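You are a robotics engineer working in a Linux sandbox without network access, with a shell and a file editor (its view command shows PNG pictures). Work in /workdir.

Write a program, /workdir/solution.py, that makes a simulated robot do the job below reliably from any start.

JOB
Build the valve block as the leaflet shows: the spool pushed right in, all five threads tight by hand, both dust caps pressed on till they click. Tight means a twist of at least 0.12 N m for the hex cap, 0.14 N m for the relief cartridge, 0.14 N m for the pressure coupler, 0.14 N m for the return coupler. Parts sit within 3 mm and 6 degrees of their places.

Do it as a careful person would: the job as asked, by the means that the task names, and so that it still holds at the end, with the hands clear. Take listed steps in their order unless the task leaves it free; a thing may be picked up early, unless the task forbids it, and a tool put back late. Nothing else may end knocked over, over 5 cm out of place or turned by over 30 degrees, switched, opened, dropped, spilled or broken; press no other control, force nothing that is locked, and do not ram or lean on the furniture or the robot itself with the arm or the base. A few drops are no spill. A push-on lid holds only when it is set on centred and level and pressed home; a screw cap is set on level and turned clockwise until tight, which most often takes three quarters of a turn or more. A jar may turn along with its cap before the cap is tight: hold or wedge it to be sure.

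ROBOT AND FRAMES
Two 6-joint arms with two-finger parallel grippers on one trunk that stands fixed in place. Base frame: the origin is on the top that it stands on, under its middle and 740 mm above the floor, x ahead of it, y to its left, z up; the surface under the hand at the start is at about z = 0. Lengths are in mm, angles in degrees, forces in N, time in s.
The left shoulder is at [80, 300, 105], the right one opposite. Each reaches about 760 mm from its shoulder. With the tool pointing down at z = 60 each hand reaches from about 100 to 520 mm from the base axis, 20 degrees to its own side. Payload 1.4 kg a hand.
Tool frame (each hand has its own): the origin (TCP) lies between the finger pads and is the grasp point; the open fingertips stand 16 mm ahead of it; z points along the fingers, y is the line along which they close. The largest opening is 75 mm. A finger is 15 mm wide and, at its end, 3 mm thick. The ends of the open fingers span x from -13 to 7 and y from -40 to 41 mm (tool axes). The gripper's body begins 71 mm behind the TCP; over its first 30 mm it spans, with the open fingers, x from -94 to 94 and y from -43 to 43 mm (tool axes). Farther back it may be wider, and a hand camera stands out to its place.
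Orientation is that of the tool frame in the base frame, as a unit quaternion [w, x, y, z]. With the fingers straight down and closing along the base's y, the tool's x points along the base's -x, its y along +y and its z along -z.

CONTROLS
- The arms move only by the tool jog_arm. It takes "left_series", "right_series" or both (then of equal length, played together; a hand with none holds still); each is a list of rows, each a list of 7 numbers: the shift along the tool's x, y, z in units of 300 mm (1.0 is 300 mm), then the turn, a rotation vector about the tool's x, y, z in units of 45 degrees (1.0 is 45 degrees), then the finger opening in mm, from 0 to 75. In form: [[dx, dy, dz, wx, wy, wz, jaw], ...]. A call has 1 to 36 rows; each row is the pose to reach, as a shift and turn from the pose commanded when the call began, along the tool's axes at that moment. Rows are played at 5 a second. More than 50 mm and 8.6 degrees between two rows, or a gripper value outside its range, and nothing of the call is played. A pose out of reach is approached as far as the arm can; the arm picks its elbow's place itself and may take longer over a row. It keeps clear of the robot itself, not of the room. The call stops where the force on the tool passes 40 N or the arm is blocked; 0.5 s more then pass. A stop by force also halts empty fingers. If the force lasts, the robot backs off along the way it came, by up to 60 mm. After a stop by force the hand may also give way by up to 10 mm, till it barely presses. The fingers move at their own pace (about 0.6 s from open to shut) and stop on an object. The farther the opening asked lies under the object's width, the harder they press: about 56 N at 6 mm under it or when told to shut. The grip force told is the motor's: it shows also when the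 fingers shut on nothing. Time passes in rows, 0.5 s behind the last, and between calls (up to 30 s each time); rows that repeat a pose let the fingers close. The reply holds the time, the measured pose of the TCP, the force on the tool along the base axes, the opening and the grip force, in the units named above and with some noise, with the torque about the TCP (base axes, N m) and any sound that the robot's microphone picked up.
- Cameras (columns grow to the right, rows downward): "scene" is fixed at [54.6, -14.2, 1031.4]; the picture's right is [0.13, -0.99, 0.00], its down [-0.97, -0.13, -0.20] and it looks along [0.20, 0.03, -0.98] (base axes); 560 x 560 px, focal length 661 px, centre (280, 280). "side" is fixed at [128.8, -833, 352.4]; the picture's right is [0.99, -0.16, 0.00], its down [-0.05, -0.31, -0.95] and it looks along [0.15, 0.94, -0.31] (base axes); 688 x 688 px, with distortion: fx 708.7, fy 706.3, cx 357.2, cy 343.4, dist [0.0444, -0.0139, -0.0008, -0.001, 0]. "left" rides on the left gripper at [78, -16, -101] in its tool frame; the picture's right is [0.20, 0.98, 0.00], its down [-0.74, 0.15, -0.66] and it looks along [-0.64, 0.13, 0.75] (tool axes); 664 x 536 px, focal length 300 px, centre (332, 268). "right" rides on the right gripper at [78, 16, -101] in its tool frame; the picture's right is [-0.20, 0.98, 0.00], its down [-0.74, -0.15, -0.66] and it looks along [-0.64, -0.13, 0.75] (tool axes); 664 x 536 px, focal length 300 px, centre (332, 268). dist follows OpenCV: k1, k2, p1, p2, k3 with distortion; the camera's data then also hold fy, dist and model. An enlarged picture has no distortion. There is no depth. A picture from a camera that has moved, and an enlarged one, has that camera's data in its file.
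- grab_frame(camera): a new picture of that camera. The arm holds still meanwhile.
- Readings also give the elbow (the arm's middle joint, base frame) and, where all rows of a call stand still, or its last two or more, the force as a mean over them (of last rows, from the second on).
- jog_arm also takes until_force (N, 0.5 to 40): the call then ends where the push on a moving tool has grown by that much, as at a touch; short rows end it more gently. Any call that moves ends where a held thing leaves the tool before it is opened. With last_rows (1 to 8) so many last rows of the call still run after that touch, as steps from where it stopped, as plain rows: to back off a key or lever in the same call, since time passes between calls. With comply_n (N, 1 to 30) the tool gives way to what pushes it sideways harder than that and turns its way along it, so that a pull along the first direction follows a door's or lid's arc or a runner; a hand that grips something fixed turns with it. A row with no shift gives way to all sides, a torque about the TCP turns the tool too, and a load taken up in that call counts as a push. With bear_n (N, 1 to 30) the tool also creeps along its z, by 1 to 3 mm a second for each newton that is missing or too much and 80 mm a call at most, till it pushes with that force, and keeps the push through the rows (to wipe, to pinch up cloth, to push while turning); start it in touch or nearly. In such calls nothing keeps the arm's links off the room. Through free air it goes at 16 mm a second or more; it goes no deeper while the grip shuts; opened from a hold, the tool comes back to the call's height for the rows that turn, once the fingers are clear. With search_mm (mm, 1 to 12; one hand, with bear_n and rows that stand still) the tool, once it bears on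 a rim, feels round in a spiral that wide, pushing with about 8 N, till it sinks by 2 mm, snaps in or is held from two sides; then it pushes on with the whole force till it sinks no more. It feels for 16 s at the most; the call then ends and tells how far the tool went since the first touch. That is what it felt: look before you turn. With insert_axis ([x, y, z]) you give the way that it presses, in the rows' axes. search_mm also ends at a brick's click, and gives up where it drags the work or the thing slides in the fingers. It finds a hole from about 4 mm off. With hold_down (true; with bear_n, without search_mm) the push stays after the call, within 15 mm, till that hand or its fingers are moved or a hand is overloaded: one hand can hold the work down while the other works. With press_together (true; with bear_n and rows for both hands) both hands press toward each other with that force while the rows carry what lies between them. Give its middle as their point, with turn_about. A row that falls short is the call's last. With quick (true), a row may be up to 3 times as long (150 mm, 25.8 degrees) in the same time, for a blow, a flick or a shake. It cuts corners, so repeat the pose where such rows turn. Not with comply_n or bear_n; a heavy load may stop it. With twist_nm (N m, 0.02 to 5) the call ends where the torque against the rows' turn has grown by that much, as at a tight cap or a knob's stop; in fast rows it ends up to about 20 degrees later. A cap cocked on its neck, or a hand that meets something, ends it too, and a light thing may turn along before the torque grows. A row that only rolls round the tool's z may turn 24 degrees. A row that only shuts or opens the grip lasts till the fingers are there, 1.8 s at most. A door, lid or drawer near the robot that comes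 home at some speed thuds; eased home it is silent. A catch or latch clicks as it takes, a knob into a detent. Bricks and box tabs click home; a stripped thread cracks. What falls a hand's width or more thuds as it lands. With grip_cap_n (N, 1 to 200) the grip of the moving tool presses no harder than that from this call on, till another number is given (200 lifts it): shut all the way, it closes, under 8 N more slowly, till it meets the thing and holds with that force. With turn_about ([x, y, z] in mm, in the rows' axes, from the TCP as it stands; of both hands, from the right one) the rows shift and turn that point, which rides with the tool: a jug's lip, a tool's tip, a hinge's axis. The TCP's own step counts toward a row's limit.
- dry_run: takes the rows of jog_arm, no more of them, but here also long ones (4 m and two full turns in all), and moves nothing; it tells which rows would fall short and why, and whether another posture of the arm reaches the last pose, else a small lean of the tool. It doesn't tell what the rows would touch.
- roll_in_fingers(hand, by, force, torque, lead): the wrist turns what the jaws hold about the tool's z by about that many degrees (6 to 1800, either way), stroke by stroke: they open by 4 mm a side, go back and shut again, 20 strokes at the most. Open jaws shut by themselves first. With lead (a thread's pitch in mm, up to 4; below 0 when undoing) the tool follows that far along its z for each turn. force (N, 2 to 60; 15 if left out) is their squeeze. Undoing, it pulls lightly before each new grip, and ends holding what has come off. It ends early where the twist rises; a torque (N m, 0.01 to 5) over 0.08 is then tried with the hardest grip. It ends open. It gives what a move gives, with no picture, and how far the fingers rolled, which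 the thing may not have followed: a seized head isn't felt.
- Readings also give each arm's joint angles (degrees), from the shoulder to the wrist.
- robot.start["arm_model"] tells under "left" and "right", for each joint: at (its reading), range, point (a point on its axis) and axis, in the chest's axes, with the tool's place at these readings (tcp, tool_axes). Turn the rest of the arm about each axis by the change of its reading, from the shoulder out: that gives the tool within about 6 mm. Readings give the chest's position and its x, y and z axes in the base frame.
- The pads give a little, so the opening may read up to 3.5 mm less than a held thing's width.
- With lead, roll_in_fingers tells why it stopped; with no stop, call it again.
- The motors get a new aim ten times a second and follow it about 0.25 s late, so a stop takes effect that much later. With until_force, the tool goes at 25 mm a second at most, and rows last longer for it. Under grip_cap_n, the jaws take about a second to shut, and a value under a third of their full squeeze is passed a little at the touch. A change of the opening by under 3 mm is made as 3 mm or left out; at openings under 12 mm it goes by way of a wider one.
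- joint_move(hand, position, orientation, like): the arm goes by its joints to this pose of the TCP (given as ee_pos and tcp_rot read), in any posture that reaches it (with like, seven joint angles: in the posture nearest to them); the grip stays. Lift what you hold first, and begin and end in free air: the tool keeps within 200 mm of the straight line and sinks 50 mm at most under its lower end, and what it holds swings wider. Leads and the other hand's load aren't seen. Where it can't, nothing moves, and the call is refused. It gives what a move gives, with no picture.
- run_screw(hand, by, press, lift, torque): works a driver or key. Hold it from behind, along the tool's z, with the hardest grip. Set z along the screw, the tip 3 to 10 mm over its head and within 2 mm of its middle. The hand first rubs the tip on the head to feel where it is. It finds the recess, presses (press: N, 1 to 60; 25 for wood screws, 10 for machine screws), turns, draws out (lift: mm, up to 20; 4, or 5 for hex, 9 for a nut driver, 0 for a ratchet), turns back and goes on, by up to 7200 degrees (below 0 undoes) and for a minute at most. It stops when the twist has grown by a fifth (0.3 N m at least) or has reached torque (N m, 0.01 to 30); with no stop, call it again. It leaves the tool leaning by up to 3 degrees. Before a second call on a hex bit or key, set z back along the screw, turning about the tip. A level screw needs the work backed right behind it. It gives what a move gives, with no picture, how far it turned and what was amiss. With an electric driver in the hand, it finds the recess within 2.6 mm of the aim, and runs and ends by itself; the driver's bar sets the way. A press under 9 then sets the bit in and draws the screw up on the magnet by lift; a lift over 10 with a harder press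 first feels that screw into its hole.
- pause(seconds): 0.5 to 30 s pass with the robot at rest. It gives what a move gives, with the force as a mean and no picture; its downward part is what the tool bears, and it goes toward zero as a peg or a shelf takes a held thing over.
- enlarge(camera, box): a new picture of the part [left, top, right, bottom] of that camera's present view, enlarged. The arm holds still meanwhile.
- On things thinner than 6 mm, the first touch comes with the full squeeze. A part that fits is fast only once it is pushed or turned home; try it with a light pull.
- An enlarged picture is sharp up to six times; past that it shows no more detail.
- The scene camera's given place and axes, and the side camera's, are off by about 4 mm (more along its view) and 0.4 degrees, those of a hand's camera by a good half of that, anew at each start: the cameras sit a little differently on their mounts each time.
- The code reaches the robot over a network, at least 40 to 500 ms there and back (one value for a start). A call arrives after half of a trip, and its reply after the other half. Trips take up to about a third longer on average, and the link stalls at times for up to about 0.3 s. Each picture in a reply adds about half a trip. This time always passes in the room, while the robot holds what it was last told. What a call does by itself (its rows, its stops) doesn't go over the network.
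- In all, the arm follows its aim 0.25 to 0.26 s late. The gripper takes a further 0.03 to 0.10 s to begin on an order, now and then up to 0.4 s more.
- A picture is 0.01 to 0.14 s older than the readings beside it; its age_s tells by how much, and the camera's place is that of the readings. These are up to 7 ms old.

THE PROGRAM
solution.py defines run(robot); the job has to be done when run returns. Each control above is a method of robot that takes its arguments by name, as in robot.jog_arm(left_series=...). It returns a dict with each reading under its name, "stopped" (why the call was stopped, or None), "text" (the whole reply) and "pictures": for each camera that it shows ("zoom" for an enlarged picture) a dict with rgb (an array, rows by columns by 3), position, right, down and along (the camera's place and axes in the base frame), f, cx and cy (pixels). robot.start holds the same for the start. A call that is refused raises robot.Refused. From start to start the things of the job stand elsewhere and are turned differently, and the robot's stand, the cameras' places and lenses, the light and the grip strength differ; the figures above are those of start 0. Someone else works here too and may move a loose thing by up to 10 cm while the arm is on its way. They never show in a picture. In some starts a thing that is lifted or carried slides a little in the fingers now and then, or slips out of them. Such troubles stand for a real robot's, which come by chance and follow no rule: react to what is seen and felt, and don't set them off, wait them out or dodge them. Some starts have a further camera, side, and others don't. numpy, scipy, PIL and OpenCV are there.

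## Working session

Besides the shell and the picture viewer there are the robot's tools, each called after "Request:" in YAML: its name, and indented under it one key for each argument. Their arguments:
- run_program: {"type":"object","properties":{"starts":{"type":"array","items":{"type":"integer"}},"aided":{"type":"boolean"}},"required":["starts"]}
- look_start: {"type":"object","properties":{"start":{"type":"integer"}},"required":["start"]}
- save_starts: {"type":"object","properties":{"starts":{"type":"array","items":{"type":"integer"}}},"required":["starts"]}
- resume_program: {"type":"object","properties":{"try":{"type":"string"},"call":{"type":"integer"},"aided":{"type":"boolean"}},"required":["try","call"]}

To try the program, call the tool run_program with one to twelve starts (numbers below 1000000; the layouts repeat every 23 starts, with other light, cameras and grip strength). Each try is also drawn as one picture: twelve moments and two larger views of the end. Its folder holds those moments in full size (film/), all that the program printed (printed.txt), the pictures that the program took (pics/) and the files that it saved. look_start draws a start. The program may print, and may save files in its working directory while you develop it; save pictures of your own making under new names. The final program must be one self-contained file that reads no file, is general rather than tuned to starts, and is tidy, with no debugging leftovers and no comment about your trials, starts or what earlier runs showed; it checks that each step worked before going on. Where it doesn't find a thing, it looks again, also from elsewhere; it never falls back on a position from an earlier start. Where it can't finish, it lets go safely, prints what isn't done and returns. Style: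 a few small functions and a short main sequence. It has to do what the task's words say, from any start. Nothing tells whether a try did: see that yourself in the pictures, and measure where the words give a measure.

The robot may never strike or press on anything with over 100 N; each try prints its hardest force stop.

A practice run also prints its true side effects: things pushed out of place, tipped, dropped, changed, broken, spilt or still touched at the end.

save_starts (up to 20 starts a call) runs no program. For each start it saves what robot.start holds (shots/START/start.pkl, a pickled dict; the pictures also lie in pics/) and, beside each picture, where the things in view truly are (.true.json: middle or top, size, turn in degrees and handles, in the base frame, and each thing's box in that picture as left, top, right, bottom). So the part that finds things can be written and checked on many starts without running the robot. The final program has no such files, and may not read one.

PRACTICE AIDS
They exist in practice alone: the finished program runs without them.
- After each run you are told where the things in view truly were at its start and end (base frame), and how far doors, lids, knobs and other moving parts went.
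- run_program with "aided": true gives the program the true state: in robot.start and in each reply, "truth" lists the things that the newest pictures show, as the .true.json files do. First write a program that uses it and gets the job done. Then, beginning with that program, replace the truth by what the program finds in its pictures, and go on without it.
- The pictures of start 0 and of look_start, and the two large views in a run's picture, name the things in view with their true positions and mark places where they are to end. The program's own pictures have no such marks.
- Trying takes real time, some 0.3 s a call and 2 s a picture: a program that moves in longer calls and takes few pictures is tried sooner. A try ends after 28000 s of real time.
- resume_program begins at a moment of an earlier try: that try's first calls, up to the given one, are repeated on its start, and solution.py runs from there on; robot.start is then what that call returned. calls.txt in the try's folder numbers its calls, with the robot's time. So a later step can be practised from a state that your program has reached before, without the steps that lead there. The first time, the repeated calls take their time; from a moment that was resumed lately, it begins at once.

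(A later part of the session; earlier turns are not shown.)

```bash
cd /workdir; for s in 219 221 222 223; do echo "=== $s"; grep -n -E '!!|==' runs/029_start$s/log.txt | grep -v "short.*None" | cut -c1-200 | head -60; done
```

```text
=== 219
193:1171/192 == poppet at CV1
232:1243/200 == poppet at CV2
270:1319/206 == spring at CV1
308:1403/215 == spring at CV2
346:1478/223 == hex cap at CV1
357:1504/226 !! setback the left arm was stopped: stopped in row 8 (left hand): the held thing left the tool; the commanded pose is now the measured one
409:1826/237 !! lag [-59.4   5.3 107.8  62.9   2.1  60.4] [-58.5   5.8 107.3  62.3   1.7  54.4] [0. 0. 0. 0. 0. 0.]
412:1835/237 !! lag [-60.    3.9 109.2  62.8   2.1  68.7] [-58.7   4.6 108.5  62.1   2.3  61.1] [0. 0. 0. 0. 0. 0.]
415:1844/237 !! lag [-60.3   2.8 110.4  62.7   1.4  75.5] [-59.3   3.3 110.   61.9   1.6  69.3] [0. 0. 0. 0. 0. 0.]
432:1885/239 == hex cap at CV2
548:2364/301 == relief cartridge at RV
624:2766/337 == spool at the side bore
670:2881/347 == pressure coupler at P
676:2896/350 !! dry right [ 90.3 -24.8 152.3  13.3   4.2   3.9] 14 row 14 (row 14: the arm would meet the robot's body; short by 4.0 mm and 0.0 degrees; another posture of the arm reaches the last pos
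677:2897/350 !! dry right [ 90.3 -24.8 152.3  13.3   4.2   3.9] 14 row 14 (row 14: the arm would meet the robot's body; short by 4.0 mm and 0.0 degrees; another posture of the arm reaches the last pos
680:2910/352 !! short right [ 89.2 -23.8 150.5  16.    3.7   3. ] [ 89.4 -25.3 149.1  18.3   3.6   3.1] row 4 (row 4: the arm would meet the robot's body; short by 4.0 mm and 0.0 degrees)
681:2910/352 !! setback the right arm was stopped: it fell short
687:2952/365 !! dry right [ 88.5 -10.7 138.   28.4   1.6   2.5] 15 row 15 (row 15: the arm would meet the robot's body; short by 6.0 mm and 0.0 degrees; no clear posture reaches the last pose from her
688:2954/365 !! dry right [ 88.5 -10.7 138.   28.4   1.6   2.5] 20 row 20 (row 20: the arm would meet the robot's body; short by 5.0 mm and 0.0 degrees; no clear posture reaches the last pose from her
689:2954/365 !! dry right [ 88.5 -10.7 138.   28.4   1.6   2.5] 19 row 19 (row 19: the arm would meet the robot's body; short by 5.0 mm and 0.0 degrees; no clear posture reaches the last pose from her
690:2955/366 !! dry right [ 88.5 -10.7 138.   28.4   1.6   2.5] 21 row 21 (row 21: the arm would meet the robot's body; short by 5.0 mm and 0.0 degrees; no clear posture reaches the last pose from her
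691:2955/366 !! no approach right [ 88.5 -11.3 137.1  29.8   1.6   2.5]
755:3359/412 !! lag [-40.3  19.4  86.7  70.7   1.8 -49.3] [-39.8  19.   87.6  70.3   1.4 -52. ] [0. 0. 0. 0. 0. 0.]
757:3368/412 !! lag [-41.4  20.9  84.7  71.2   1.8 -37.8] [-40.8  20.8  85.2  71.3   1.7 -40.5] [0. 0. 0. 0. 0. 0.]
773:3413/415 == return coupler at T
834:3739/435 == red dust cap at P
877:3836/441 == blue dust cap at T
=== 221
225:1342/206 == poppet at CV1
264:1419/213 == poppet at CV2
302:1495/222 == spring at CV1
340:1564/230 == spring at CV2
498:2009/239 !! setback the spring at CV2 doesn't go in
538:2125/250 == hex cap at CV1
610:2535/262 !! lag [-55.8  -4.  117.3  60.5  -1.2  60.8] [-54.8  -3.2 116.5  59.4  -0.2  53.6] [0. 0. 0. 0. 0. 0.]
613:2545/262 !! lag [-56.4  -5.1 118.4  60.6  -1.2  67.8] [-55.6  -4.7 117.9  59.1   0.   61.1] [0. 0. 0. 0. 0. 0.]
616:2554/262 !! lag [-56.9  -6.5 119.6  60.7  -1.2  75.7] [-56.5  -6.1 119.1  59.3   0.4  70.3] [0. 0. 0. 0. 0. 0.]
633:2600/265 == hex cap at CV2
705:2961/277 !! lag [-61.7   4.6 108.4  60.   -0.9  58. ] [-61.    4.9 108.   59.5  -0.7  52.9] [0. 0. 0. 0. 0. 0.]
708:2970/277 !! lag [-62.4   3.2 110.   59.9  -1.1  67.2] [-61.4   3.6 109.4  59.2  -0.3  60.1] [0. 0. 0. 0. 0. 0.]
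711:2979/277 !! lag [-62.8   2.  111.3  59.8  -1.1  74.7] [-61.8   2.3 110.8  59.2  -0.5  69.2] [0. 0. 0. 0. 0. 0.]
728:3034/279 == relief cartridge at RV
751:3180/327 !! lag [  5.7 -42.5 154.8  55.9  12.5  36.1] [  5.7 -43.7 150.1  61.4  12.3  36.2] [0. 0. 0. 0. 0. 0.]
752:3181/327 !! short right [  5.7 -42.5 154.8  55.9  12.5  36.1] [  5.7 -43.7 150.1  61.4  12.3  36.2] row 3 (row 3: the arm would meet the robot's body; short by 6.0 mm and 0.0 degrees)
753:3182/327 !! setback the right arm was stopped: it fell short
819:3575/362 !! lag [-52.6  13.5  93.7  66.7  -0.4 -61.9] [-52.   12.9  94.6  66.3  -0.7 -64.9] [0. 0. 0. 0. 0. 0.]
822:3590/362 !! lag [-54.6  16.9  89.3  67.7  -0.7 -38.1] [-53.9  16.8  89.7  67.7  -0.8 -41.2] [0. 0. 0. 0. 0. 0.]
838:3635/366 == spool at the side bore
928:3897/423 == pressure coupler at P
981:4020/461 !! setback the fingers missed the pressure coupler
1065:4497/492 == return coupler at T
1148:5070/518 == red dust cap at P
1189:5163/525 == blue dust cap at T
=== 222
168:1002/152 == poppet at CV1
210:1121/161 == poppet at CV2
248:1207/168 == spring at CV1
286:1301/175 == spring at CV2
325:1418/185 == hex cap at CV1
379:1771/196 !! lag [-35.2  33.2  73.5  41.3   7.5  10.5] [-35.7  32.6  74.   40.8   5.5   4.3] [0. 0. 0. 0. 0. 0.]
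382:1780/196 !! lag [-34.2  34.4  71.5  43.8  12.5  19.9] [-34.4  33.8  72.   43.3  11.2  13.3] [0. 0. 0. 0. 0. 0.]
385:1789/196 !! lag [-33.3  36.2  68.3  47.6  17.2  29.5] [-33.5  35.3  69.2  47.   16.   23.8] [0. 0. 0. 0. 0. 0.]
402:1836/198 == hex cap at CV2
419:1891/205 !! lag [-33.8  56.9  26.8  69.1   2.7   4.3] [-33.5  58.5  23.5  70.9   3.    4.2] [ 0.  -0.1 -0.1 -0.1  0.  -0. ]
420:1894/205 !! lag [-33.9  56.2  27.1  68.7   2.7   4.3] [-33.6  57.6  23.9  70.7   2.9   4.3] [ 0.  -0.1 -0.1 -0.1  0.  -0. ]
470:2328/210 !! lag [-30.6  34.4  75.7  28.8  12.6  13. ] [-31.1  33.7  76.3  27.7  11.    8.5] [0. 0. 0. 0. 0. 0.]
473:2336/210 !! lag [-28.9  36.9  71.1  33.9  20.6  24. ] [-29.5  36.4  71.5  32.4  18.7  18.7] [0. 0. 0. 0. 0. 0.]
477:2345/210 !! setback the left arm was stopped: stopped in row 16 (left hand): the held thing left the tool; the commanded pose is now the measured one
500:2412/214 == relief cartridge at RV
533:2512/221 !! lag [ 13.9  62.5  31.9  67.5 -53.  112.2] [ 13.7  60.5  35.   65.5 -53.3 112.5] [0. 0. 0. 0. 0. 0.]
539:2529/226 !! lag [ 26.1  55.7  29.8  58.6 -21.  -28.1] [ 25.8  53.6  32.7  57.7 -21.3 -27.9] [0. 0. 0. 0. 0. 0.]
543:2544/226 !! lag [35.1 54.7 34.5 56.2 21.9 28.2] [35.  52.4 37.3 54.4 21.6 27.6] [0. 0. 0. 0. 0. 0.]
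563:2783/227 !! lag [35.1 54.1 36.7 54.6 21.9 28.3] [34.9 51.8 40.2 52.1 21.6 27.6] [0. 0. 0. 0. 0. 0.]
565:2796/227 !! lag [35.1 54.  36.8 54.5 21.9 28.3] [34.9 52.1 39.5 52.7 21.4 27.4] [0. 0. 0. 0. 0. 0.]
583:2881/231 == spool at the side bore
587:2940/258 !! setback neither hand can take the spool to its place
591:3010/282 !! setback neither hand can take the spool to its place
595:3069/308 !! setback neither hand can take the spool to its place
596:3085/308 !! lag [ -14.3   73.8   20.    35.2   18.5 -103.6] [ -14.3   71.6   23.8   33.1   18.5 -103.6] [0. 0. 0. 0. 0. 0.]
600:3130/333 !! setback neither hand can take the spool to its place
749:3574/472 !! setback neither hand can take the spool to its place
750:3588/472 !! lag [ 17.2  61.4  28.6  43.9  -1.  104.2] [ 17.4  59.7  31.3  42.1  -1.  104.2] [0. 0. 0. 0. 0. 0.]
754:3622/498 !! setback neither hand can take the spool to its place
758:3671/520 !! setback neither hand can take the spool to its place
762:3714/542 !! setback neither hand can take the spool to its place
861:4093/649 !! setback neither hand can take the spool to its place
862:4106/649 !! lag [21.9 68.6 19.4 44.7 14.4 93.4] [21.9 65.9 23.6 42.4 14.4 93.4] [0. 0. 0. 0. 0. 0.]
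867:4135/673 !! setback neither hand can take the spool to its place
868:4153/673 !! lag [18.5 63.5 28.3 41.5  5.4 95.2] [18.7 61.6 31.2 39.5  5.6 95.2] [0. 0. 0. 0. 0. 0.]
872:4190/697 !! setback neither hand can take the spool to its place
876:4227/714 !! setback neither hand can take the spool to its place
877:4239/714 !! giving up the spool at the side bore could not be fitted
=== 223
196:1166/185 == poppet at CV1
234:1244/192 == poppet at CV2
272:1321/199 == spring at CV1
313:1400/207 == spring at CV2
351:1467/215 == hex cap at CV1
401:1777/222 !! lag [-38.8 -21.2 131.9  69.4   1.2  48.2] [-37.9 -20.9 131.6  68.3   0.5  42.9] [0. 0. 0. 0. 0. 0.]
404:1786/222 !! lag [-40.2 -22.6 132.8  70.    1.3  56.3] [-39.2 -22.2 132.4  68.7   0.8  50.1] [0. 0. 0. 0. 0. 0.]
407:1795/222 !! lag [-41.3 -24.  133.6  70.6   1.3  63.9] [-40.2 -23.8 133.3  69.4   0.8  58.8] [0. 0. 0. 0. 0. 0.]
424:1842/224 == hex cap at CV2
475:2182/233 !! lag [-52.5 -15.9 128.2  67.7   1.   56.4] [-51.6 -15.5 127.8  66.4   1.1  50.7] [0. 0. 0. 0. 0. 0.]
478:2193/233 !! lag [-53.4 -17.4 129.2  68.1   1.2  64.6] [-52.5 -17.  128.8  66.5   1.5  57.5] [0. 0. 0. 0. 0. 0.]
481:2203/233 !! lag [-54.1 -18.7 130.1  68.5   0.8  71.9] [-53.4 -18.4 129.6  67.2   2.2  66.4] [0. 0. 0. 0. 0. 0.]
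498:2252/235 == relief cartridge at RV
550:2614/254 !! lag [-42.5  -5.1 114.7  70.    1.1 -47.5] [-42.   -5.6 115.2  70.3   0.8 -50. ] [0. 0. 0. 0. 0. 0.]
553:2627/254 !! lag [-46.2  -2.6 112.3  69.8   0.7 -24.8] [-45.7  -2.9 112.8  70.    0.9 -27.5] [0. 0. 0. 0. 0. 0.]
569:2669/258 == spool at the side bore
616:2808/275 == pressure coupler at P
645:2979/326 !! lag [ 52.5  61.1  30.1  80.5 -54.5  98.4] [ 52.4  60.2  31.4  76.2 -53.3  97.9] [-0.  -0.3 -0.1 -0.  -0.7 -0. ]
651:2992/326 !! lag [ 51.5  64.2  28.5  80.2 -54.7  97.1] [ 51.7  62.3  32.5  75.8 -53.3  97.6] [-0.  -0.3 -0.1 -0.  -0.7 -0. ]
653:2995/326 !! lag [ 51.5  64.7  28.2  80.4 -55.   97.1] [ 51.6  64.2  28.3  74.  -54.1  96.8] [-0.  -0.3 -0.1 -0.  -0.7 -0. ]
655:2998/326 !! lag [ 52.2  63.1  29.7  80.4 -53.9  97.8] [ 51.9  64.4  30.3  76.2 -53.7  97.8] [-0.  -0.3 -0.1 -0.  -0.7 -0. ]
657:3001/326 !! lag [ 52.3  63.1  28.8  80.4 -53.6  97.2] [ 52.1  63.   29.7  75.  -53.3  97.4] [-0.  -0.3 -0.1 -0.  -0.7 -0. ]
659:3004/326 !! lag [ 52.3  63.9  28.6  80.4 -53.6  97.2] [ 52.1  63.7  29.3  75.2 -53.3  97.4] [-0.  -0.3 -0.1 -0.  -0.7 -0. ]
661:3007/326 !! lag [ 51.5  64.   29.5  80.4 -54.6  97.2] [ 51.8  63.9  29.7  74.9 -53.4  97. ] [-0.  -0.3 -0.1 -0.  -0.7 -0. ]
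663:3010/326 !! lag [ 51.5  63.2  28.8  80.4 -54.9  97.8] [ 51.7  64.4  28.3  75.1 -53.5  97.7] [-0.  -0.3 -0.1 -0.  -0.7 -0. ]
665:3013/326 !! lag [ 52.3  62.6  29.6  80.4 -54.9  97.8] [ 52.   63.7  30.   75.8 -53.7  98.1] [-0.  -0.3 -0.1 -0.  -0.7 -0. ]
667:3015/326 !! lag [ 52.3  64.1  28.6  80.4 -54.9  97.2] [ 52.   64.   28.6  74.4 -53.7  97.1] [-0.  -0.3 -0.1 -0.  -0.7 -0. ]
671:3019/327 !! lag [ 52.1  64.7  26.3  81.7 -54.7  96.5] [ 52.   65.1  26.5  73.4 -53.7  96.6] [-0.  -0.3 -0.1 -0.  -0.7 -0. ]
673:3022/327 !! setback the right arm was stopped: it fell short
674:3024/327 !! lag [ 51.9  68.4  19.2  77.4 -54.4  96.5] [ 51.7  64.6  26.   70.2 -54.8  96.5] [-0.  -0.3 -0.1 -0.1 -0.7  0. ]
676:3031/327 !! lag [ 51.5  68.3  21.7  73.9 -56.   96.5] [ 51.5  65.4  26.5  71.  -56.3  96.7] [0. 0. 0. 0. 0. 0.]
678:3054/332 !! lag [-45.4 -15.6  68.5  81.7   0.4  -0.4] [-40.3 -14.8  67.3  82.3   5.7   1.5] [0. 0. 0. 0. 0. 0.]
767:3470/369 !! lag [-16.8  -5.3 115.6  69.4   0.2 -44.9] [-16.4  -5.7 116.2  70.    0.2 -47.5] [0. 0. 0. 0. 0. 0.]
790:3558/372 == return coupler at T
841:3944/393 !! lag [-28.8  -1.2 109.7  71.2   1.1 -61.5] [-28.1  -1.8 110.3  71.6   0.5 -64. ] [0. 0. 0. 0. 0. 0.]
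859:4007/395 == red dust cap at P
902:4110/401 == blue dust cap at T
```

View /workdir/runs/029_start222/film.png

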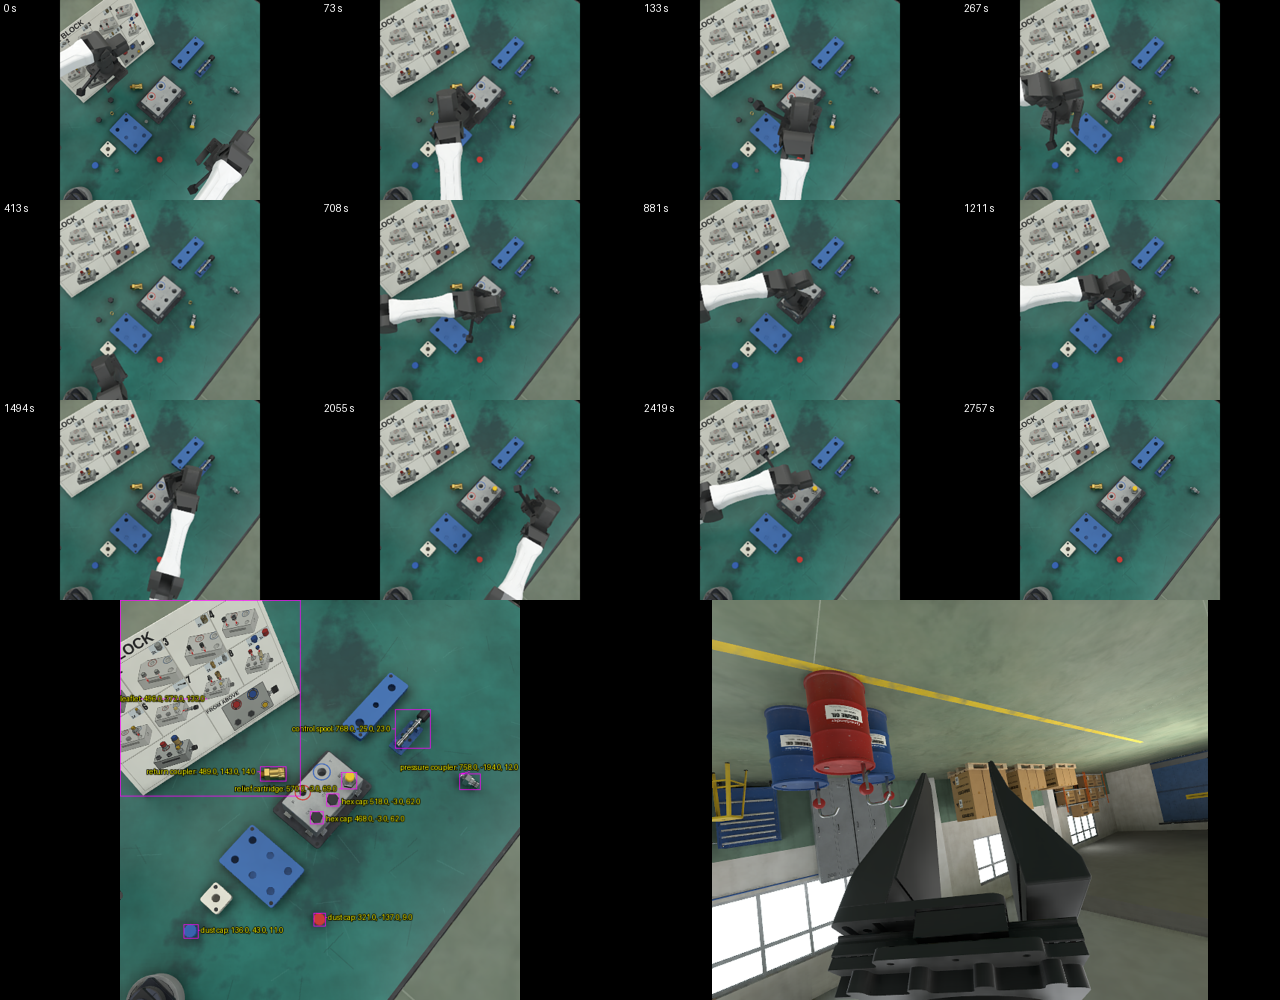

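```bash
cd /workdir; sed -n 616,700p runs/029_start223/log.txt | cut -c1-220; grep -n -i "force" runs/029_start223/calls.txt | head
```

```text
2808/275 == pressure coupler at P
2823/278     rivals [('pres', 90, 0.25, 0.63), ('pres', 88, 0.23, 0.38), ('pres', 91, 0.13, 0.15)]
2823/278      #151 pressure coupler 0.63
2823/278   direct left 3104.336363044518
2858/307   any grasp left 1567.9820162960868 93.93781582512672 37.16407128324583
2875/314   any grasp right 112.51985146674963 93.93781582512672 10.144591308825266
2876/315   move right 99 False pitch 104.0
2876/315   play 27.712308790057932 16.0 [5.1 5.1 5.1 5.1]
2900/316      #152 pre 0.47
2900/316   pre 0.47 [-1.5  0.7 -0.1]
2908/316     settle [1.4 2.2 1.2 1.5 1.7 3.  3.6 1.5]
2909/316   grip 27.1 27.712308790057932
2916/318   slid? 0.53 0.53
2916/318      #153 hand 0.53
2916/318   in hand 0.53 [-0.2 -2.   2. ] 0.1 27.1
2932/321   slid? 0.54 0.54
2932/321      #154 hand 0.54
2932/321   in hand 0.54 [-0.  -0.   0.2] 0.6 27.1
2950/323     rivals [('pres', 91, 0.35, 0.67), ('pres', 91, 0.34, 0.61), ('pres', 88, 0.16, 0.24)]
2950/323      #155 pressure coupler 0.67
2951/324   direct right 42.98333641133794
2951/324   move right 43 True pitch 50.0
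2951/324   play 15.99981737315841 16.0 [3.2 3.2 3.2 3.2]
2959/324      #156 pre 0.63
2959/324   pre 0.63 [0.5 0.  1.8]
2962/324     settle [1.6 0.8]
2964/324   grip 15.0 15.99981737315841
2971/325      #157 hand 0.68
2971/325   in hand 0.68 [ 0.8 -0.7  0.3] 0.8 15.0
2979/326 !! lag [ 52.5  61.1  30.1  80.5 -54.5  98.4] [ 52.4  60.2  31.4  76.2 -53.3  97.9] [-0.  -0.3 -0.1 -0.  -0.7 -0. ]
2986/326      #158 block 0.73
2986/326   register 0.73 [-3.2 -3.1 -1.3]
2989/326      #159 hand 0.72
2989/326   in hand 0.72 [ 0.4  0.  -0.7] 0.2 15.0
2989/326   set_in -1.8 4.2
2992/326 !! lag [ 51.5  64.2  28.5  80.2 -54.7  97.1] [ 51.7  62.3  32.5  75.8 -53.3  97.6] [-0.  -0.3 -0.1 -0.  -0.7 -0. ]
2993/326 !! short right [ 51.5  64.2  28.5  80.2 -54.7  97.1] [ 51.7  62.3  32.   75.8 -53.3  97.6] None
2995/326 !! lag [ 51.5  64.7  28.2  80.4 -55.   97.1] [ 51.6  64.2  28.3  74.  -54.1  96.8] [-0.  -0.3 -0.1 -0.  -0.7 -0. ]
2996/326 !! short right [ 51.5  64.7  28.2  80.4 -55.   97.1] [ 51.5  64.2  28.2  73.9 -54.1  96.8] None
2998/326 !! lag [ 52.2  63.1  29.7  80.4 -53.9  97.8] [ 51.9  64.4  30.3  76.2 -53.7  97.8] [-0.  -0.3 -0.1 -0.  -0.7 -0. ]
3000/326 !! short right [ 52.2  63.1  29.7  80.4 -53.9  97.8] [ 52.   63.9  30.1  76.1 -54.1  97.7] None
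3001/326 !! lag [ 52.3  63.1  28.8  80.4 -53.6  97.2] [ 52.1  63.   29.7  75.  -53.3  97.4] [-0.  -0.3 -0.1 -0.  -0.7 -0. ]
3003/326 !! short right [ 52.3  63.1  28.8  80.4 -53.6  97.2] [ 52.1  63.   29.5  75.  -53.3  97.4] None
3004/326 !! lag [ 52.3  63.9  28.6  80.4 -53.6  97.2] [ 52.1  63.7  29.3  75.2 -53.3  97.4] [-0.  -0.3 -0.1 -0.  -0.7 -0. ]
3005/326 !! short right [ 52.3  63.9  28.6  80.4 -53.6  97.2] [ 52.1  63.8  29.2  75.2 -53.3  97.4] None
3007/326 !! lag [ 51.5  64.   29.5  80.4 -54.6  97.2] [ 51.8  63.9  29.7  74.9 -53.4  97. ] [-0.  -0.3 -0.1 -0.  -0.7 -0. ]
3008/326 !! short right [ 51.5  64.   29.5  80.4 -54.6  97.2] [ 51.7  63.9  29.6  74.9 -53.4  97. ] None
3010/326 !! lag [ 51.5  63.2  28.8  80.4 -54.9  97.8] [ 51.7  64.4  28.3  75.1 -53.5  97.7] [-0.  -0.3 -0.1 -0.  -0.7 -0. ]
3011/326 !! short right [ 51.5  63.2  28.8  80.4 -54.9  97.8] [ 51.7  64.4  28.6  75.1 -53.5  97.7] None
3013/326 !! lag [ 52.3  62.6  29.6  80.4 -54.9  97.8] [ 52.   63.7  30.   75.8 -53.7  98.1] [-0.  -0.3 -0.1 -0.  -0.7 -0. ]
3014/326 !! short right [ 52.3  62.6  29.6  80.4 -54.9  97.8] [ 52.1  63.5  30.3  75.9 -53.7  98. ] None
3015/326 !! lag [ 52.3  64.1  28.6  80.4 -54.9  97.2] [ 52.   64.   28.6  74.4 -53.7  97.1] [-0.  -0.3 -0.1 -0.  -0.7 -0. ]
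3017/326 !! short right [ 52.3  64.1  28.6  80.4 -54.9  97.2] [ 52.1  64.1  28.6  74.3 -53.7  97.1] None
3017/326     settle [ 7.3 21.9 10.3 15.8 15.3 14.9 16.8 10.5]
3017/326    lower -4.0 [-15.5  11.3   6.9   3.7   4.9]
3019/327 !! lag [ 52.1  64.7  26.3  81.7 -54.7  96.5] [ 52.   65.1  26.5  73.4 -53.7  96.6] [-0.  -0.3 -0.1 -0.  -0.7 -0. ]
3020/327 !! short right [ 52.1  64.7  26.3  81.7 -54.7  96.5] [ 52.   65.1  26.4  73.4 -53.7  96.6] None
3022/327 !! setback the right arm was stopped: it fell short
3024/327 !! lag [ 51.9  68.4  19.2  77.4 -54.4  96.5] [ 51.7  64.6  26.   70.2 -54.8  96.5] [-0.  -0.3 -0.1 -0.1 -0.7  0. ]
3025/327 !! short right [ 51.9  68.4  19.2  77.4 -54.4  96.5] [ 51.6  66.7  27.6  70.2 -55.4  96.7] None
3031/327 !! lag [ 51.5  68.3  21.7  73.9 -56.   96.5] [ 51.5  65.4  26.5  71.  -56.3  96.7] [0. 0. 0. 0. 0. 0.]
3032/327 !! short right [ 51.5  68.3  21.7  73.9 -56.   96.5] [ 51.4  68.7  28.3  70.7 -56.3  96.7] None
3054/332 !! lag [-45.4 -15.6  68.5  81.7   0.4  -0.4] [-40.3 -14.8  67.3  82.3   5.7   1.5] [0. 0. 0. 0. 0. 0.]
3055/332 !! short right [-45.4 -15.6  68.5  81.7   0.4  -0.4] [-40.4 -14.8  67.3  82.3   5.7   1.5] None
3060/332      #160 block 0.96
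3060/332   register 0.96 [0.5 0.3 0.6]
3064/334      #161 port 0.16
3064/334   look_in [0.13, 0.16] [-4.6  0.6  3.6] 
3071/335      #162 block 0.82
3071/335   register 0.82 [ 0.5  0.3 -0.3]
3075/337      #163 port 0.13
3075/337   look_in [0.13, 0.09] [12.2  0.7  1.2] 
3083/339     rivals [('pres', 90, 0.11, 0.17), ('pres', 90, 0.11, 0.11), ('pres', 90, 0.11, 0.1)]
3083/339      #164 pressure coupler 0.17
3088/339      #165 tile
3090/342    guess pressure coupler 0.4 [336.8 221.6  12. ]
3094/343     rivals [('pres', 91, 0.57, 1.19), ('pres', 89, 0.23, 0.54), ('pres', 88, 0.12, 0.18)]
3094/343      #166 pressure coupler 1.19
3094/343    guess pressure coupler 0.24 [259.  150.9  72. ]
3098/345     rivals [('pres', 87, 0.16, 0.23), ('pres', 88, 0.14, 0.19), ('pres', 90, 0.13, 0.23)]
3098/345      #167 pressure coupler 0.23
3098/345    guess blue dust cap 0.23 [284. 331.  11.]
3102/346     rivals [('blue', 60, 0.16, 0.19), ('blue', 0, 0.15, 0.21), ('blue', 61, 0.15, 0.21)]
3102/346      #168 blue dust cap 0.19
3102/346    guess blue dust cap 0.2 [161.  324.6  20. ]
```

```bash
cd /workdir; cat src/d_arm.py src/i_plan.py
```

```text
# ---------------------------------------------------------------- one arm

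# What a calibration finds: joint offsets, sag per N m, the foot's pose and the camera's seat.
ERROR_MEAN = np.r_[np.zeros(6), 0, 0.04, 0.08, 0.2, 0.6, 0, 0, 0, 0, 0, -0.4, 0, np.zeros(6)]
ERROR_SPREAD = np.r_[[2.5] * 6, 1e-3, 0.03, 0.08, 0.2, 0.5, 1e-3, 20, 20, 20, 0.6, 0.6, 1e-3, [2.5] * 3, [0.25] * 3]
PARKED = np.array([-45.0, -15, 68, 82, 0, 0])  # the right arm, folded up and turned outward


class Arm:
    """Moves one arm by its calibrated model, and keeps track of what it was last told."""

    def __init__(self, robot, name):
        self.robot, self.name = robot, name
        self.side = 1 if name == "right" else -1
        self.signs = np.array([self.side, 1, 1, 1, self.side, self.side])
        model = robot.start["arm_model"][name]
        self.foot = pose(model["point"][0] * (X + Y))
        self.limits = np.sort([self.angles(ends) for ends in np.transpose(model["range"])], 0)
        self.balls, self.parked = body_balls(self.side), PARKED * self.signs
        self.prior = np.array([ERROR_MEAN, ERROR_SPREAD])
        self.errors, self.fix, self.sightings = ERROR_MEAN.copy(), np.eye(4), []
        self.refused = [np.full(6, np.inf)]  # postures that the robot wouldn't take
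        self.part, self.hold, self.girth = None, None, 0  # what it holds, its pose in the tool's frame, and its width there
        self.opening, self.joints, self.clicked = 75.0, self.angles(model["at"]), False
        self.read(robot.start)
        self.mount = inv(self.read_pose(self.q)) @ Picture(robot.start["pictures"][name]).camera
        self.resync()

    def angles(self, readings):
        return (np.array(readings)[JOINTS] - [0, 0, 0, 0, 90, 0]) * self.signs

    def read_pose(self, q):
        return self.foot @ chain(q)[..., 6, :, :]

    def read(self, reply):
        """Takes in a reply; the TCP's place sharpens the coarser joint readings."""
        self.reply = reply
        q = self.angles(reply[self.name + "_joint angles"])
        frames = self.foot @ chain(q)
        moves = np.radians(leverage(frames, frames[6, :3, 3])[1])
        miss = reply[self.name + "_ee_pos"] - frames[6, :3, 3]
        self.q = q + moves @ np.linalg.solve(moves.T @ moves + 8 * np.eye(3), miss)
        self.joints = np.clip(self.joints, self.q - BACKLASH, self.q + BACKLASH)
        self.width = reply[self.name + "_opening"]
        self.clicked |= any("heard" in line and "snap" in line for line in reply["text"].splitlines())

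    def resync(self):
        """Tells the arm to stay where it is, so that its aim is known again."""
        self.aim, self.strained = np.clip(self.q, self.limits[0] + 1, self.limits[1] - 1), np.zeros(6)
        tool = self.read_pose(self.aim)
        x, y, z, w = Rotation.from_matrix(tool[:3, :3]).as_quat().tolist()
        with contextlib.suppress(self.robot.Refused):
            self.read(self.robot.joint_move(hand=self.name, position=tool[:3, 3].tolist(), orientation=[w, x, y, z],
                                            like=self.reply[self.name + "_joint angles"]))
            return #dbg
        log("!! resync refused", self.q) #dbg

    def frames(self, q, errors=None):
        """Where the links truly are at these readings."""
        errors = self.errors if errors is None else errors
        foot = self.foot @ pose(errors[12:15], errors[15:18])
        return foot @ chain(q + errors[:6] + errors[6:12] * own_weight(q))

    def ball_middles(self, frames):
        links, middles, _ = self.balls
        return carry(frames[..., links, :, :], middles[:, None])[..., 0, :]

    def hand_gap(self, frames, opening, solids=()):
        """How far the boxes of the hand keep from the arm's first links, and from solids."""
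        cages = spread_apart(FINGER_CAGE, opening), HAND_CAGE * (1, self.side, 1)
        hand = np.concatenate([carry(frames[:, 6], points) for points in cages], 1)
        own = [distance(carry(inv(frames[:, link]), hand), [solid(*box)]) for link, box in enumerate(TRUNK)]
        return np.min([distance(hand, solids), *own], (0, 2))

    def screens(self):
        """The fingers and the gripper's body, as they stand in the camera's way."""
        fingers = finger_outline(self.width + 1)
        bodies = fingers[fingers[:, 1] > 0], fingers[fingers[:, 1] < 0], BODY_CORNERS
        return [ConvexHull(carry(self.tool(), corners)).equations for corners in bodies]

    def seat(self, errors=None):
        """The camera's pose in the tool's frame."""
        errors = self.errors if errors is None else errors
        return pose(errors[18:21], errors[21:24]) @ self.mount

    def tool(self):
        return self.fix @ self.frames(self.joints)[6]

    def is_out(self):
        return np.abs(self.q - self.parked).max() > 5

    def holds(self):
        """Whether the fingers stand as far apart as they do on its part."""
        return self.part is not None and -6 < self.width - self.girth < 6

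    def load(self):
        """Points on the part that it holds, in the tool's frame."""
        return carry(self.hold, self.part.shape.hull[::3]) if self.part else np.zeros((0, 3))

    def solve(self, tools):
        """Readings at which the tool truly has these poses."""
        foot = self.fix @ self.foot @ pose(self.errors[12:15], self.errors[15:18])
        q = unchain(inv(foot) @ tools) - self.errors[:6]
        return q - self.errors[6:12] * own_weight(q)

    def learn(self, block, seen, info):
        """Refits the model to one more picture, in which the block at its known place seemed to be at seen."""
        top = pose(BLOCK * Z)
        doubt = inv(info + 1e-3 * np.eye(6)) + np.diag([0.35] * 3 + [0.12] * 3) ** 2
        self.sightings.append((self.joints, inv(seen @ top) @ self.tool() @ self.seat(), np.linalg.cholesky(inv(doubt)).T))
        q, cameras, weights = map(np.array, zip(*self.sightings))

        def misses(errors):
            off = twist(cameras @ inv(self.frames(q, errors)[:, 6] @ self.seat(errors)) @ block @ top)
            off = (weights @ off[..., None]).ravel()
            return np.r_[off / (1 + (off / 3) ** 2) ** 0.25, (errors - self.prior[0]) / self.prior[1]]

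        self.errors = least_squares(misses, self.errors, x_scale=self.prior[1], max_nfev=12).x
        self.fix = np.eye(4)

    def drift(self):
        """By how much the model is shifted against the base frame: the readings hold best where the arm began."""
        q = self.angles(self.robot.start[self.name + "_joint angles"])
        return (self.frames(q)[6] - self.read_pose(q))[:3, 3] * (X + Y)

    def leeway(self, q):
        """Degrees to the nearest joint stop, or to where the wrist comes over the arm's foot; negative out of reach."""
        outward = LINKS[1, 0] + carry(spin(Y, q[..., 1:4].cumsum(-1)), LINKS[2:5, None])[..., 0].sum((-1, -2))
        stops = np.minimum(q - self.limits[0], self.limits[1] - q).min(-1)
        return np.nan_to_num(np.minimum(stops, (outward - 55) / 4), nan=-99)

    def lag(self):
        """By how many degrees a joint trails its aim at most, the lead for a push left aside."""
        return (np.abs(self.aim - self.q) - np.abs(self.strained)).max()

    def series(self, aims):
        """Joint aims as the robot takes them: rows of shifts and turns from the present aim."""
        shifts, turns = np.hsplit(twist(inv(self.read_pose(self.aim)) @ self.read_pose(aims)), 2)
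        past_half = np.cumsum(norm(np.diff(turns, axis=0, prepend=0)) > 180) % 2
        rows = np.c_[shifts / 300, (turns - 360 * unit(turns) * past_half[:, None]) / 45]
        return {self.name + "_series": [[*row, self.opening] for row in rows.tolist()]}

    def may_follow(self, path):
        """Asks whether the robot would let the arm go through these postures; it may hold back the very first."""
        some = np.unique(np.linspace(len(path) - 1, 0, 36).astype(int))
        try:
            short = self.robot.dry_run(**self.series(np.array(path)[some])).get(f"{self.name} hand would fall short")
        except self.robot.Refused as refusal: #dbg
            log("!! dry run refused", len(path), refusal) #dbg
            return True #dbg
        except self.robot.Refused:
            return True
        if short: log("!! dry", self.name, path[-1], len(some), short[:150]) #dbg
        return not short or int(re.findall(r"\d+", short.split("(")[0])[-1]) < min(3, len(some))

    def send(self, aims, **options):
        """Plays joint aims, one a row. Tells whether twist_nm ended them; any other stop is a setback."""
        ends = np.vstack([self.aim, aims])
        steps = twist(inv(self.read_pose(ends[:-1])) @ self.read_pose(ends[1:]))
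        lengths = np.max([norm(steps[:, :3]) / 45, norm(steps[:, 3:]) / 8, np.abs(np.diff(ends, axis=0)).max(1) / 8], 0)
        aims = np.vstack([np.linspace(a, b, int(length) + 2)[1:] for a, b, length in zip(ends, aims, lengths)])
        for first in range(0, len(aims), 36):
            part = aims[first:first + 36]
            try:
                self.read(self.robot.jog_arm(**self.series(part), **options))
                self.aim, stop = part[-1], self.reply["stopped"]
                short = self.reply.get(f"{self.name} hand out of reach, approached as far as the arm can")
                if not stop and self.lag() > 2.5:
                    log("!! lag", self.aim, self.q, self.strained) #dbg
                    self.read(self.robot.pause(seconds=1))
            except self.robot.Refused as refusal:
                stop, short = str(refusal), None
                log("!! refused", stop, self.aim, self.q, ends[:3]) #dbg
            if stop or "heard" in self.reply["text"]: log("    stop:", str(stop)[:150], [l for l in self.reply["text"].splitlines() if "heard" in l]) #dbg
            if short or not stop and self.lag() > 4: log("!! short", self.name, self.aim, self.q, short) #dbg
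            if not stop and self.lag() > (1.5 if short else 8):
                stop = "it fell short"
                self.refused.append(self.aim)
            if stop or short:
                self.resync()
            if stop and "torque" in stop:
                return True
            if stop:
                raise Setback(f"the {self.name} arm was stopped: {stop}")
        return False

    def follow(self, path, push=np.zeros(3), **options):
        """Goes through these postures, aiming ahead of each joint by its friction.

        A push (N) at the TCP, or a load, takes a further lead, as the joints are springs."""
        if self.leeway(np.array(path)).min() < min(self.leeway(self.joints), 0) - 1:
            raise Setback(f"the {self.name} arm can't go that way")
        push = push + (self.part.shape.weight * Z if self.part else 0)
        aims, last, lead = [], self.joints, self.aim - self.strained - self.joints
        for q in path:
            lead = np.clip(lead + 4 * (q - last), -FRICTION - BACKLASH, FRICTION + BACKLASH)
            aims.append(q + lead)
            last = q
        frames = self.frames(np.array(path))
        strained = leverage(frames, frames[:, 6, :3, 3])[1] @ push / 1000 / STIFFNESS
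        share = np.minimum(np.arange(1, len(path) + 1) / min(len(path), 3), 1)[:, None]
        aims, self.strained = aims + share * strained + (1 - share) * self.strained, strained[-1]
        return self.send(aims, **options)

    def glide(self, tool, step):
        """Moves the tool in a straight line, by so many mm a row."""
        now = self.tool()
        way = twist(inv(now) @ tool)
        self.follow(self.solve(between(now, tool, int(max(norm(way[:3]) / step, norm(way[3:]) / 6)) + 1)))

    def rise(self, height=35.0):
        """Goes straight up, by that much or as far as it can."""
        path = self.solve(pose(np.arange(1, height // 5 + 1)[:, None] * 5 * Z) @ self.tool())
        self.follow([self.joints, *path[np.minimum.accumulate(self.leeway(path)) > 0]])

    def settle(self, tool, within, point=np.zeros(3), weights=1):
        """Creeps up on a pose till a point on the tool is that near to its place, or comes no nearer."""
        goal, gaps = self.solve(tool), [np.inf] * 3
        for _ in range(8):
            now = carry(self.tool(), point[None])[0]
            way = carry(tool, point[None])[0] - now
            gaps.append(norm(way * weights))
            if gaps[-1] < within or np.ptp(gaps[-4:]) < 0.3 or np.isnan(goal).any():
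                break
            moves = np.radians(leverage(self.frames(self.joints), now)[1])
            wrist = (goal - self.joints)[3:] * (np.abs(goal - self.joints)[3:] > 0.25)
            miss = np.r_[np.linalg.lstsq(moves[:3].T, way - wrist @ moves[3:], rcond=1e-2)[0], wrist]
            sign = np.sign(miss)
            lead = np.clip(sign * (self.aim - self.strained - self.q), 0.8 * FRICTION, 2 * FRICTION) + BACKLASH
            self.send([np.where(np.abs(miss) > 0.035, self.joints + self.strained + miss + sign * lead, self.aim)])
        log("    settle", np.array(gaps[3:])) #dbg

    def grip(self, opening, force=200):
        self.opening = float(np.clip(opening, 0, 75))
        self.send([self.aim], grip_cap_n=force)

    def let_go(self, opening):
        """Eases off, then opens the fingers."""
        self.follow([self.joints])
        self.part = None
        self.grip(opening)

    def look(self, point=None, width=None):
        """A picture from the hand; with a point, so many mm about it, enlarged."""
        camera = self.tool() @ self.seat()
        if point is None:
            return Picture(self.robot.grab_frame(camera=self.name)["pictures"][self.name], camera, self.screens())
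        whole = Picture(self.robot.start["pictures"][self.name], camera)
        reply = self.robot.enlarge(camera=self.name, box=whole.box(point, width))
        return Picture(reply["pictures"]["zoom"], camera, self.screens())


# ---------------------------------------------------------------- choosing grasps

PITCHES = np.array([0, *(side * p for p in (15, 30, 40, 45, 50, 55, 60, 70, 80, 90, 120, 135) for side in (1, -1))])
LIFT = pose(35 * Z)
PLAYS = np.array([12, 10, 8.5, 7])  # the fingers come at a part so much wider than it is, as there is room
HANDY = 0, 61, 64, 90  # tilts at which a part is laid down by choice
BARRED = 1000  # a cost from which on a move can't be made


@functools.cache
def grasps(shape):
    """The tool's pose on a part for each pitch: 0 is along its axis; above 0 the camera is toward its top."""
    turned = spin(Y, PITCHES) @ DOWN
    corners = carry(turned, np.array([[6.5, 0, TIP], [-6, 0, TIP]]))
    reach = np.where(np.abs(PITCHES) < 20, 6.2, min(shape.widest - 2.5, 7))
    beyond = np.where(PITCHES < 0, corners[..., 0].max(1) - reach, corners[..., 0].min(1) + reach)
    height = np.where(np.abs(PITCHES) > 90, shape.length - 3 - corners[..., 2].max(1), shape.waist - corners[..., 2].min(1))
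    return pose(np.c_[-beyond, 0 * beyond, height]) @ turned


@functools.cache
def girths(shape):
    """How wide a part is between the fingers at each pitch."""
    return shape.span(grasps(shape))[:, None]


def strain(bench, arm, tools, opening, without, away=LIFT):
    """How awkward these poses of the tool, and the way out of them, are."""
    flat, opening = tools.reshape(-1, 4, 4), np.broadcast_to(opening, tools.shape[:-2]).ravel()
    q = arm.solve(np.array([flat, away @ flat]))
    leeway = arm.leeway(q).min(0)
    cost, able = np.full(len(flat), np.inf), (leeway > 3) & (flat[:, 2, 2] < 0.1) & (np.abs(flat[:, 2, 1]) < 0.7) & (opening < 70)
    if able.any():
        gaps = bench.clearance(arm, q[:, able].reshape(-1, 6), np.tile(opening[able], 2), bench.obstacles(without))
        fingers, body = np.reshape(gaps, (2, 2, -1)).min(1)
        tight = 6 * np.maximum(5 - fingers, 0) + np.interp(body, (5, 12, 20), (60, 12, 0)) + np.maximum(15 - leeway[able], 0)
        refused = np.abs(q[:, able, None] - np.array(arm.refused)).max(-1).min((0, 2)) < 6
        barred = (fingers < 1) | (body < 5) | refused
        cost[able] = tight + 60 * np.abs(flat[able, 2, 1]) + 0.03 * np.abs(q[0, able, 5]) + 3 * BARRED * barred
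    return cost.reshape(tools.shape[:-2])


def cheapest(tools, costs):
    return tools[np.arange(len(tools)), costs.argmin(1)], costs.min(1)


def blind(bench, arm, tools, point):
    """Whether the hand's camera misses a point on the way down to these poses."""
    return ~bench.in_sight((LIFT @ tools @ arm.seat())[..., :3, 3], point)


def pick_costs(bench, arm, part, place):
    """For each pitch, the best tool pose to take a part at that place, and its cost."""
    level = np.degrees(np.arctan2(place[2, 1], place[2, 0]))
    rolls = np.arange(0, 360, 60) if part.shape.flats and abs(place[2, 2]) > 0.9 else level + np.arange(0, 360, 15)
    tools = place @ spin(Z, rolls) @ grasps(part.shape)[:, None]
    costs = strain(bench, arm, tools, girths(part.shape) + PLAYS[-2], [part])
    costs += 25 * blind(bench, arm, tools, part.shape.middle(place))
    return cheapest(tools, costs + RANDOM.uniform(0, 30 * max(part.tries - 1, 0), len(PITCHES))[:, None])


def any_grasp(bench, arm, part):
    """The best of all grasps across a part or end to end, and its cost: one to get it out of a tight spot with."""
    shape = part.shape
    low, high = np.array([(0, -150, 4, -3, TIP - 7, 0), (360, 150, shape.length - 4, 3, TIP - 3.5, 1.2)])
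    tries = RANDOM.uniform(low, high, (4000, 6))
    for spread in (0.05, 0.04, 0.02, 0.01, 0):
        roll, pitch, station, x, z, kind = tries.T
        endwise = kind > 1
        station = np.where(endwise, shape.length / 2, station)
        turn = np.where(endwise, np.outer(X, 90 * np.sign(pitch)), np.outer(Y, pitch))
        holds = spin(Z, roll) @ pose(np.outer(station, Z), turn.T) @ DOWN @ pose(-np.c_[x, 0 * x, z])
        tools, spans = part.place @ holds, shape.span(holds, 2)
        costs = strain(bench, arm, tools, spans + PLAYS[-1], [part]) + 25 * blind(bench, arm, tools, part.middle())
        costs += 8 * (spans - shape.span(holds, -2.5)) + 4 * (z - low[4]) + 15 * endwise
        costs += 0.3 * shape.weight * np.abs(station - shape.length / 2)
        tries = RANDOM.normal(tries[np.argsort(costs)[:50]].repeat(20, 0), spread * (high - low) * (1, 1, 3, 4, 4, 0))
        tries = np.clip(tries, low - (360, 0, 0, 0, 0, 0), high)
    return tools[costs.argmin()], costs.min()


def put_costs(bench, arm, part, goal, away):
    """For each pitch, the best tool pose to set a part at a goal, turned as it may be, and its cost."""
    tools = goal @ spin(Z, np.arange(0, 360, 10)) @ grasps(part.shape)[:, None]
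    host = [other for other in bench.parts if other.fitted and other.overlaps(Part(part.shape, goal))]
    tools, costs = cheapest(tools, strain(bench, arm, tools, girths(part.shape) + 8, [part, *host], away))
    return tools, np.where(np.abs(PITCHES) > 90, np.inf, costs + 0.4 * np.abs(PITCHES) + 15 * (PITCHES < -20))


Move = collections.namedtuple("Move", "cost arm take put")


def best_move(bench, takes, puts):
    """Of the picks and the puts of both arms, the pair with the same pitch that costs least."""
    moves = [Move(take_cost + put_cost, arm, take, put) for arm, picks, sets in zip(bench.arms, takes, puts)
             for take, take_cost, put, put_cost in zip(*picks, *sets)]
    return min(moves, key=lambda move: move.cost)


def free_places(bench, part, tilts, count):
    """Poses in which a part could be laid down on the bare bench, out of the spool's way."""
    spots = carry(bench.block, RANDOM.uniform((-400, -260, 0), (400, 200, 0), (30 * count, 3)))
    kept_free = [solid(bench.block @ BORE, (60, 60, 260))] + [solid(arm.foot, (130, 240, 100)) for arm in bench.arms]
    room = distance(spots + 5 * Z, bench.obstacles([part]) + kept_free)
    spots = spots[(room > part.shape.length / 2 + 25) & (spots[:, 0] > 80)]
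    return [pose(spot + 0.5 * Z) @ part.shape.resting(RANDOM.choice(tilts), RANDOM.uniform(0, 360)) for spot in spots[:count]]


def open_place(bench, arm, part, hold):
    """A pose of the tool to lay a part down in the open, however it is held."""
    places = np.array(free_places(bench, part, part.shape.rests, 300))
    tools = places @ spin(Z, np.arange(0, 360, 30))[:, None] @ inv(hold)
    room = distance(places[:, :3, 3], bench.obstacles([part])) - 0.2 * np.abs(norm(places[:, :3, 3] - arm.foot[:3, 3]) - 320)
    odd = ~np.isin(np.degrees(np.arccos(places[:, 2, 2])).round(), HANDY)
    costs = strain(bench, arm, tools, part.shape.span(inv(hold)) + 8, [part]) - 0.3 * np.minimum(room, 80) + 60 * odd
    return tools.reshape(-1, 4, 4)[costs.argmin()]


def plan_move(bench, part, goal, away):
    """How to take a part to a goal, or else to a place from which that goes better. Tells which of the two it is."""
    takes = [pick_costs(bench, arm, part, part.place) for arm in bench.arms]
    puts = [put_costs(bench, arm, part, goal, away) for arm in bench.arms]
    best, direct = best_move(bench, takes, puts), True
    log("  direct", best.arm.name, best.cost) #dbg
    for count in (60, 150):
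        if best.cost > (65 if direct else 500):
            for place in free_places(bench, part, [tilt for tilt in part.shape.rests if tilt in HANDY], count):
                stops = [pick_costs(bench, arm, part, place) for arm in bench.arms]
                move = best_move(bench, takes, stops)
                move = move._replace(cost=0.5 * move.cost + min(best_move(bench, stops, puts).cost, 500) + 20)
                if move.cost < best.cost:
                    best, direct = move, False
    rest = min(costs.min() for _, costs in puts) + max(115 - 25 * part.tries, 40)
    for arm in bench.arms:
        if rest < best.cost:
            tool, cost = any_grasp(bench, arm, part)
            log("  any grasp", arm.name, best.cost, rest, cost) #dbg
            if rest + 0.5 * cost < best.cost:
                best, direct = Move(rest + 0.5 * cost, arm, tool, open_place(bench, arm, part, inv(tool) @ part.place)), False
    if best.cost > BARRED:
        raise Setback(f"neither hand can take the {part.shape.name} to its place")
    return best, direct


def plan_strokes(bench, part, seat):
    """The arm, its grasp on a part that is to be screwed down to a seat, and how far it can turn it in a stroke."""
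    options = []
    for arm in bench.arms:
        for pitch, grasp in zip(PITCHES[:7], grasps(part.shape)):
            tools = spin(Z, -10.0 * np.arange(54)) @ grasp
            costs = strain(bench, arm, seat @ tools, 2 * part.shape.widest + 8, [part], pose(18 * Z))
            costs[1:][np.abs(np.diff(arm.solve(seat @ tools), axis=0)).max(1) > 25] = np.inf
            pace = 6 if part.shape.flats else 2
            for first, n in itertools.product(range(0, 36, pace), range(pace, 19, pace)):
                cost = costs[first:first + n + 1].max() + 2 * abs(pitch) + 500 / n
                options.append((cost, arm, tools[first], 10 * n))
    cost, arm, grasp, span = min(options, key=lambda option: option[0])
    if cost > BARRED:
        raise Setback(f"neither hand can turn the {part.shape.name}")
    log("  strokes", arm.name, round(cost), np.degrees(np.arccos(-grasp[2, 2])).round(), span) #dbg
    return arm, grasp, span
```

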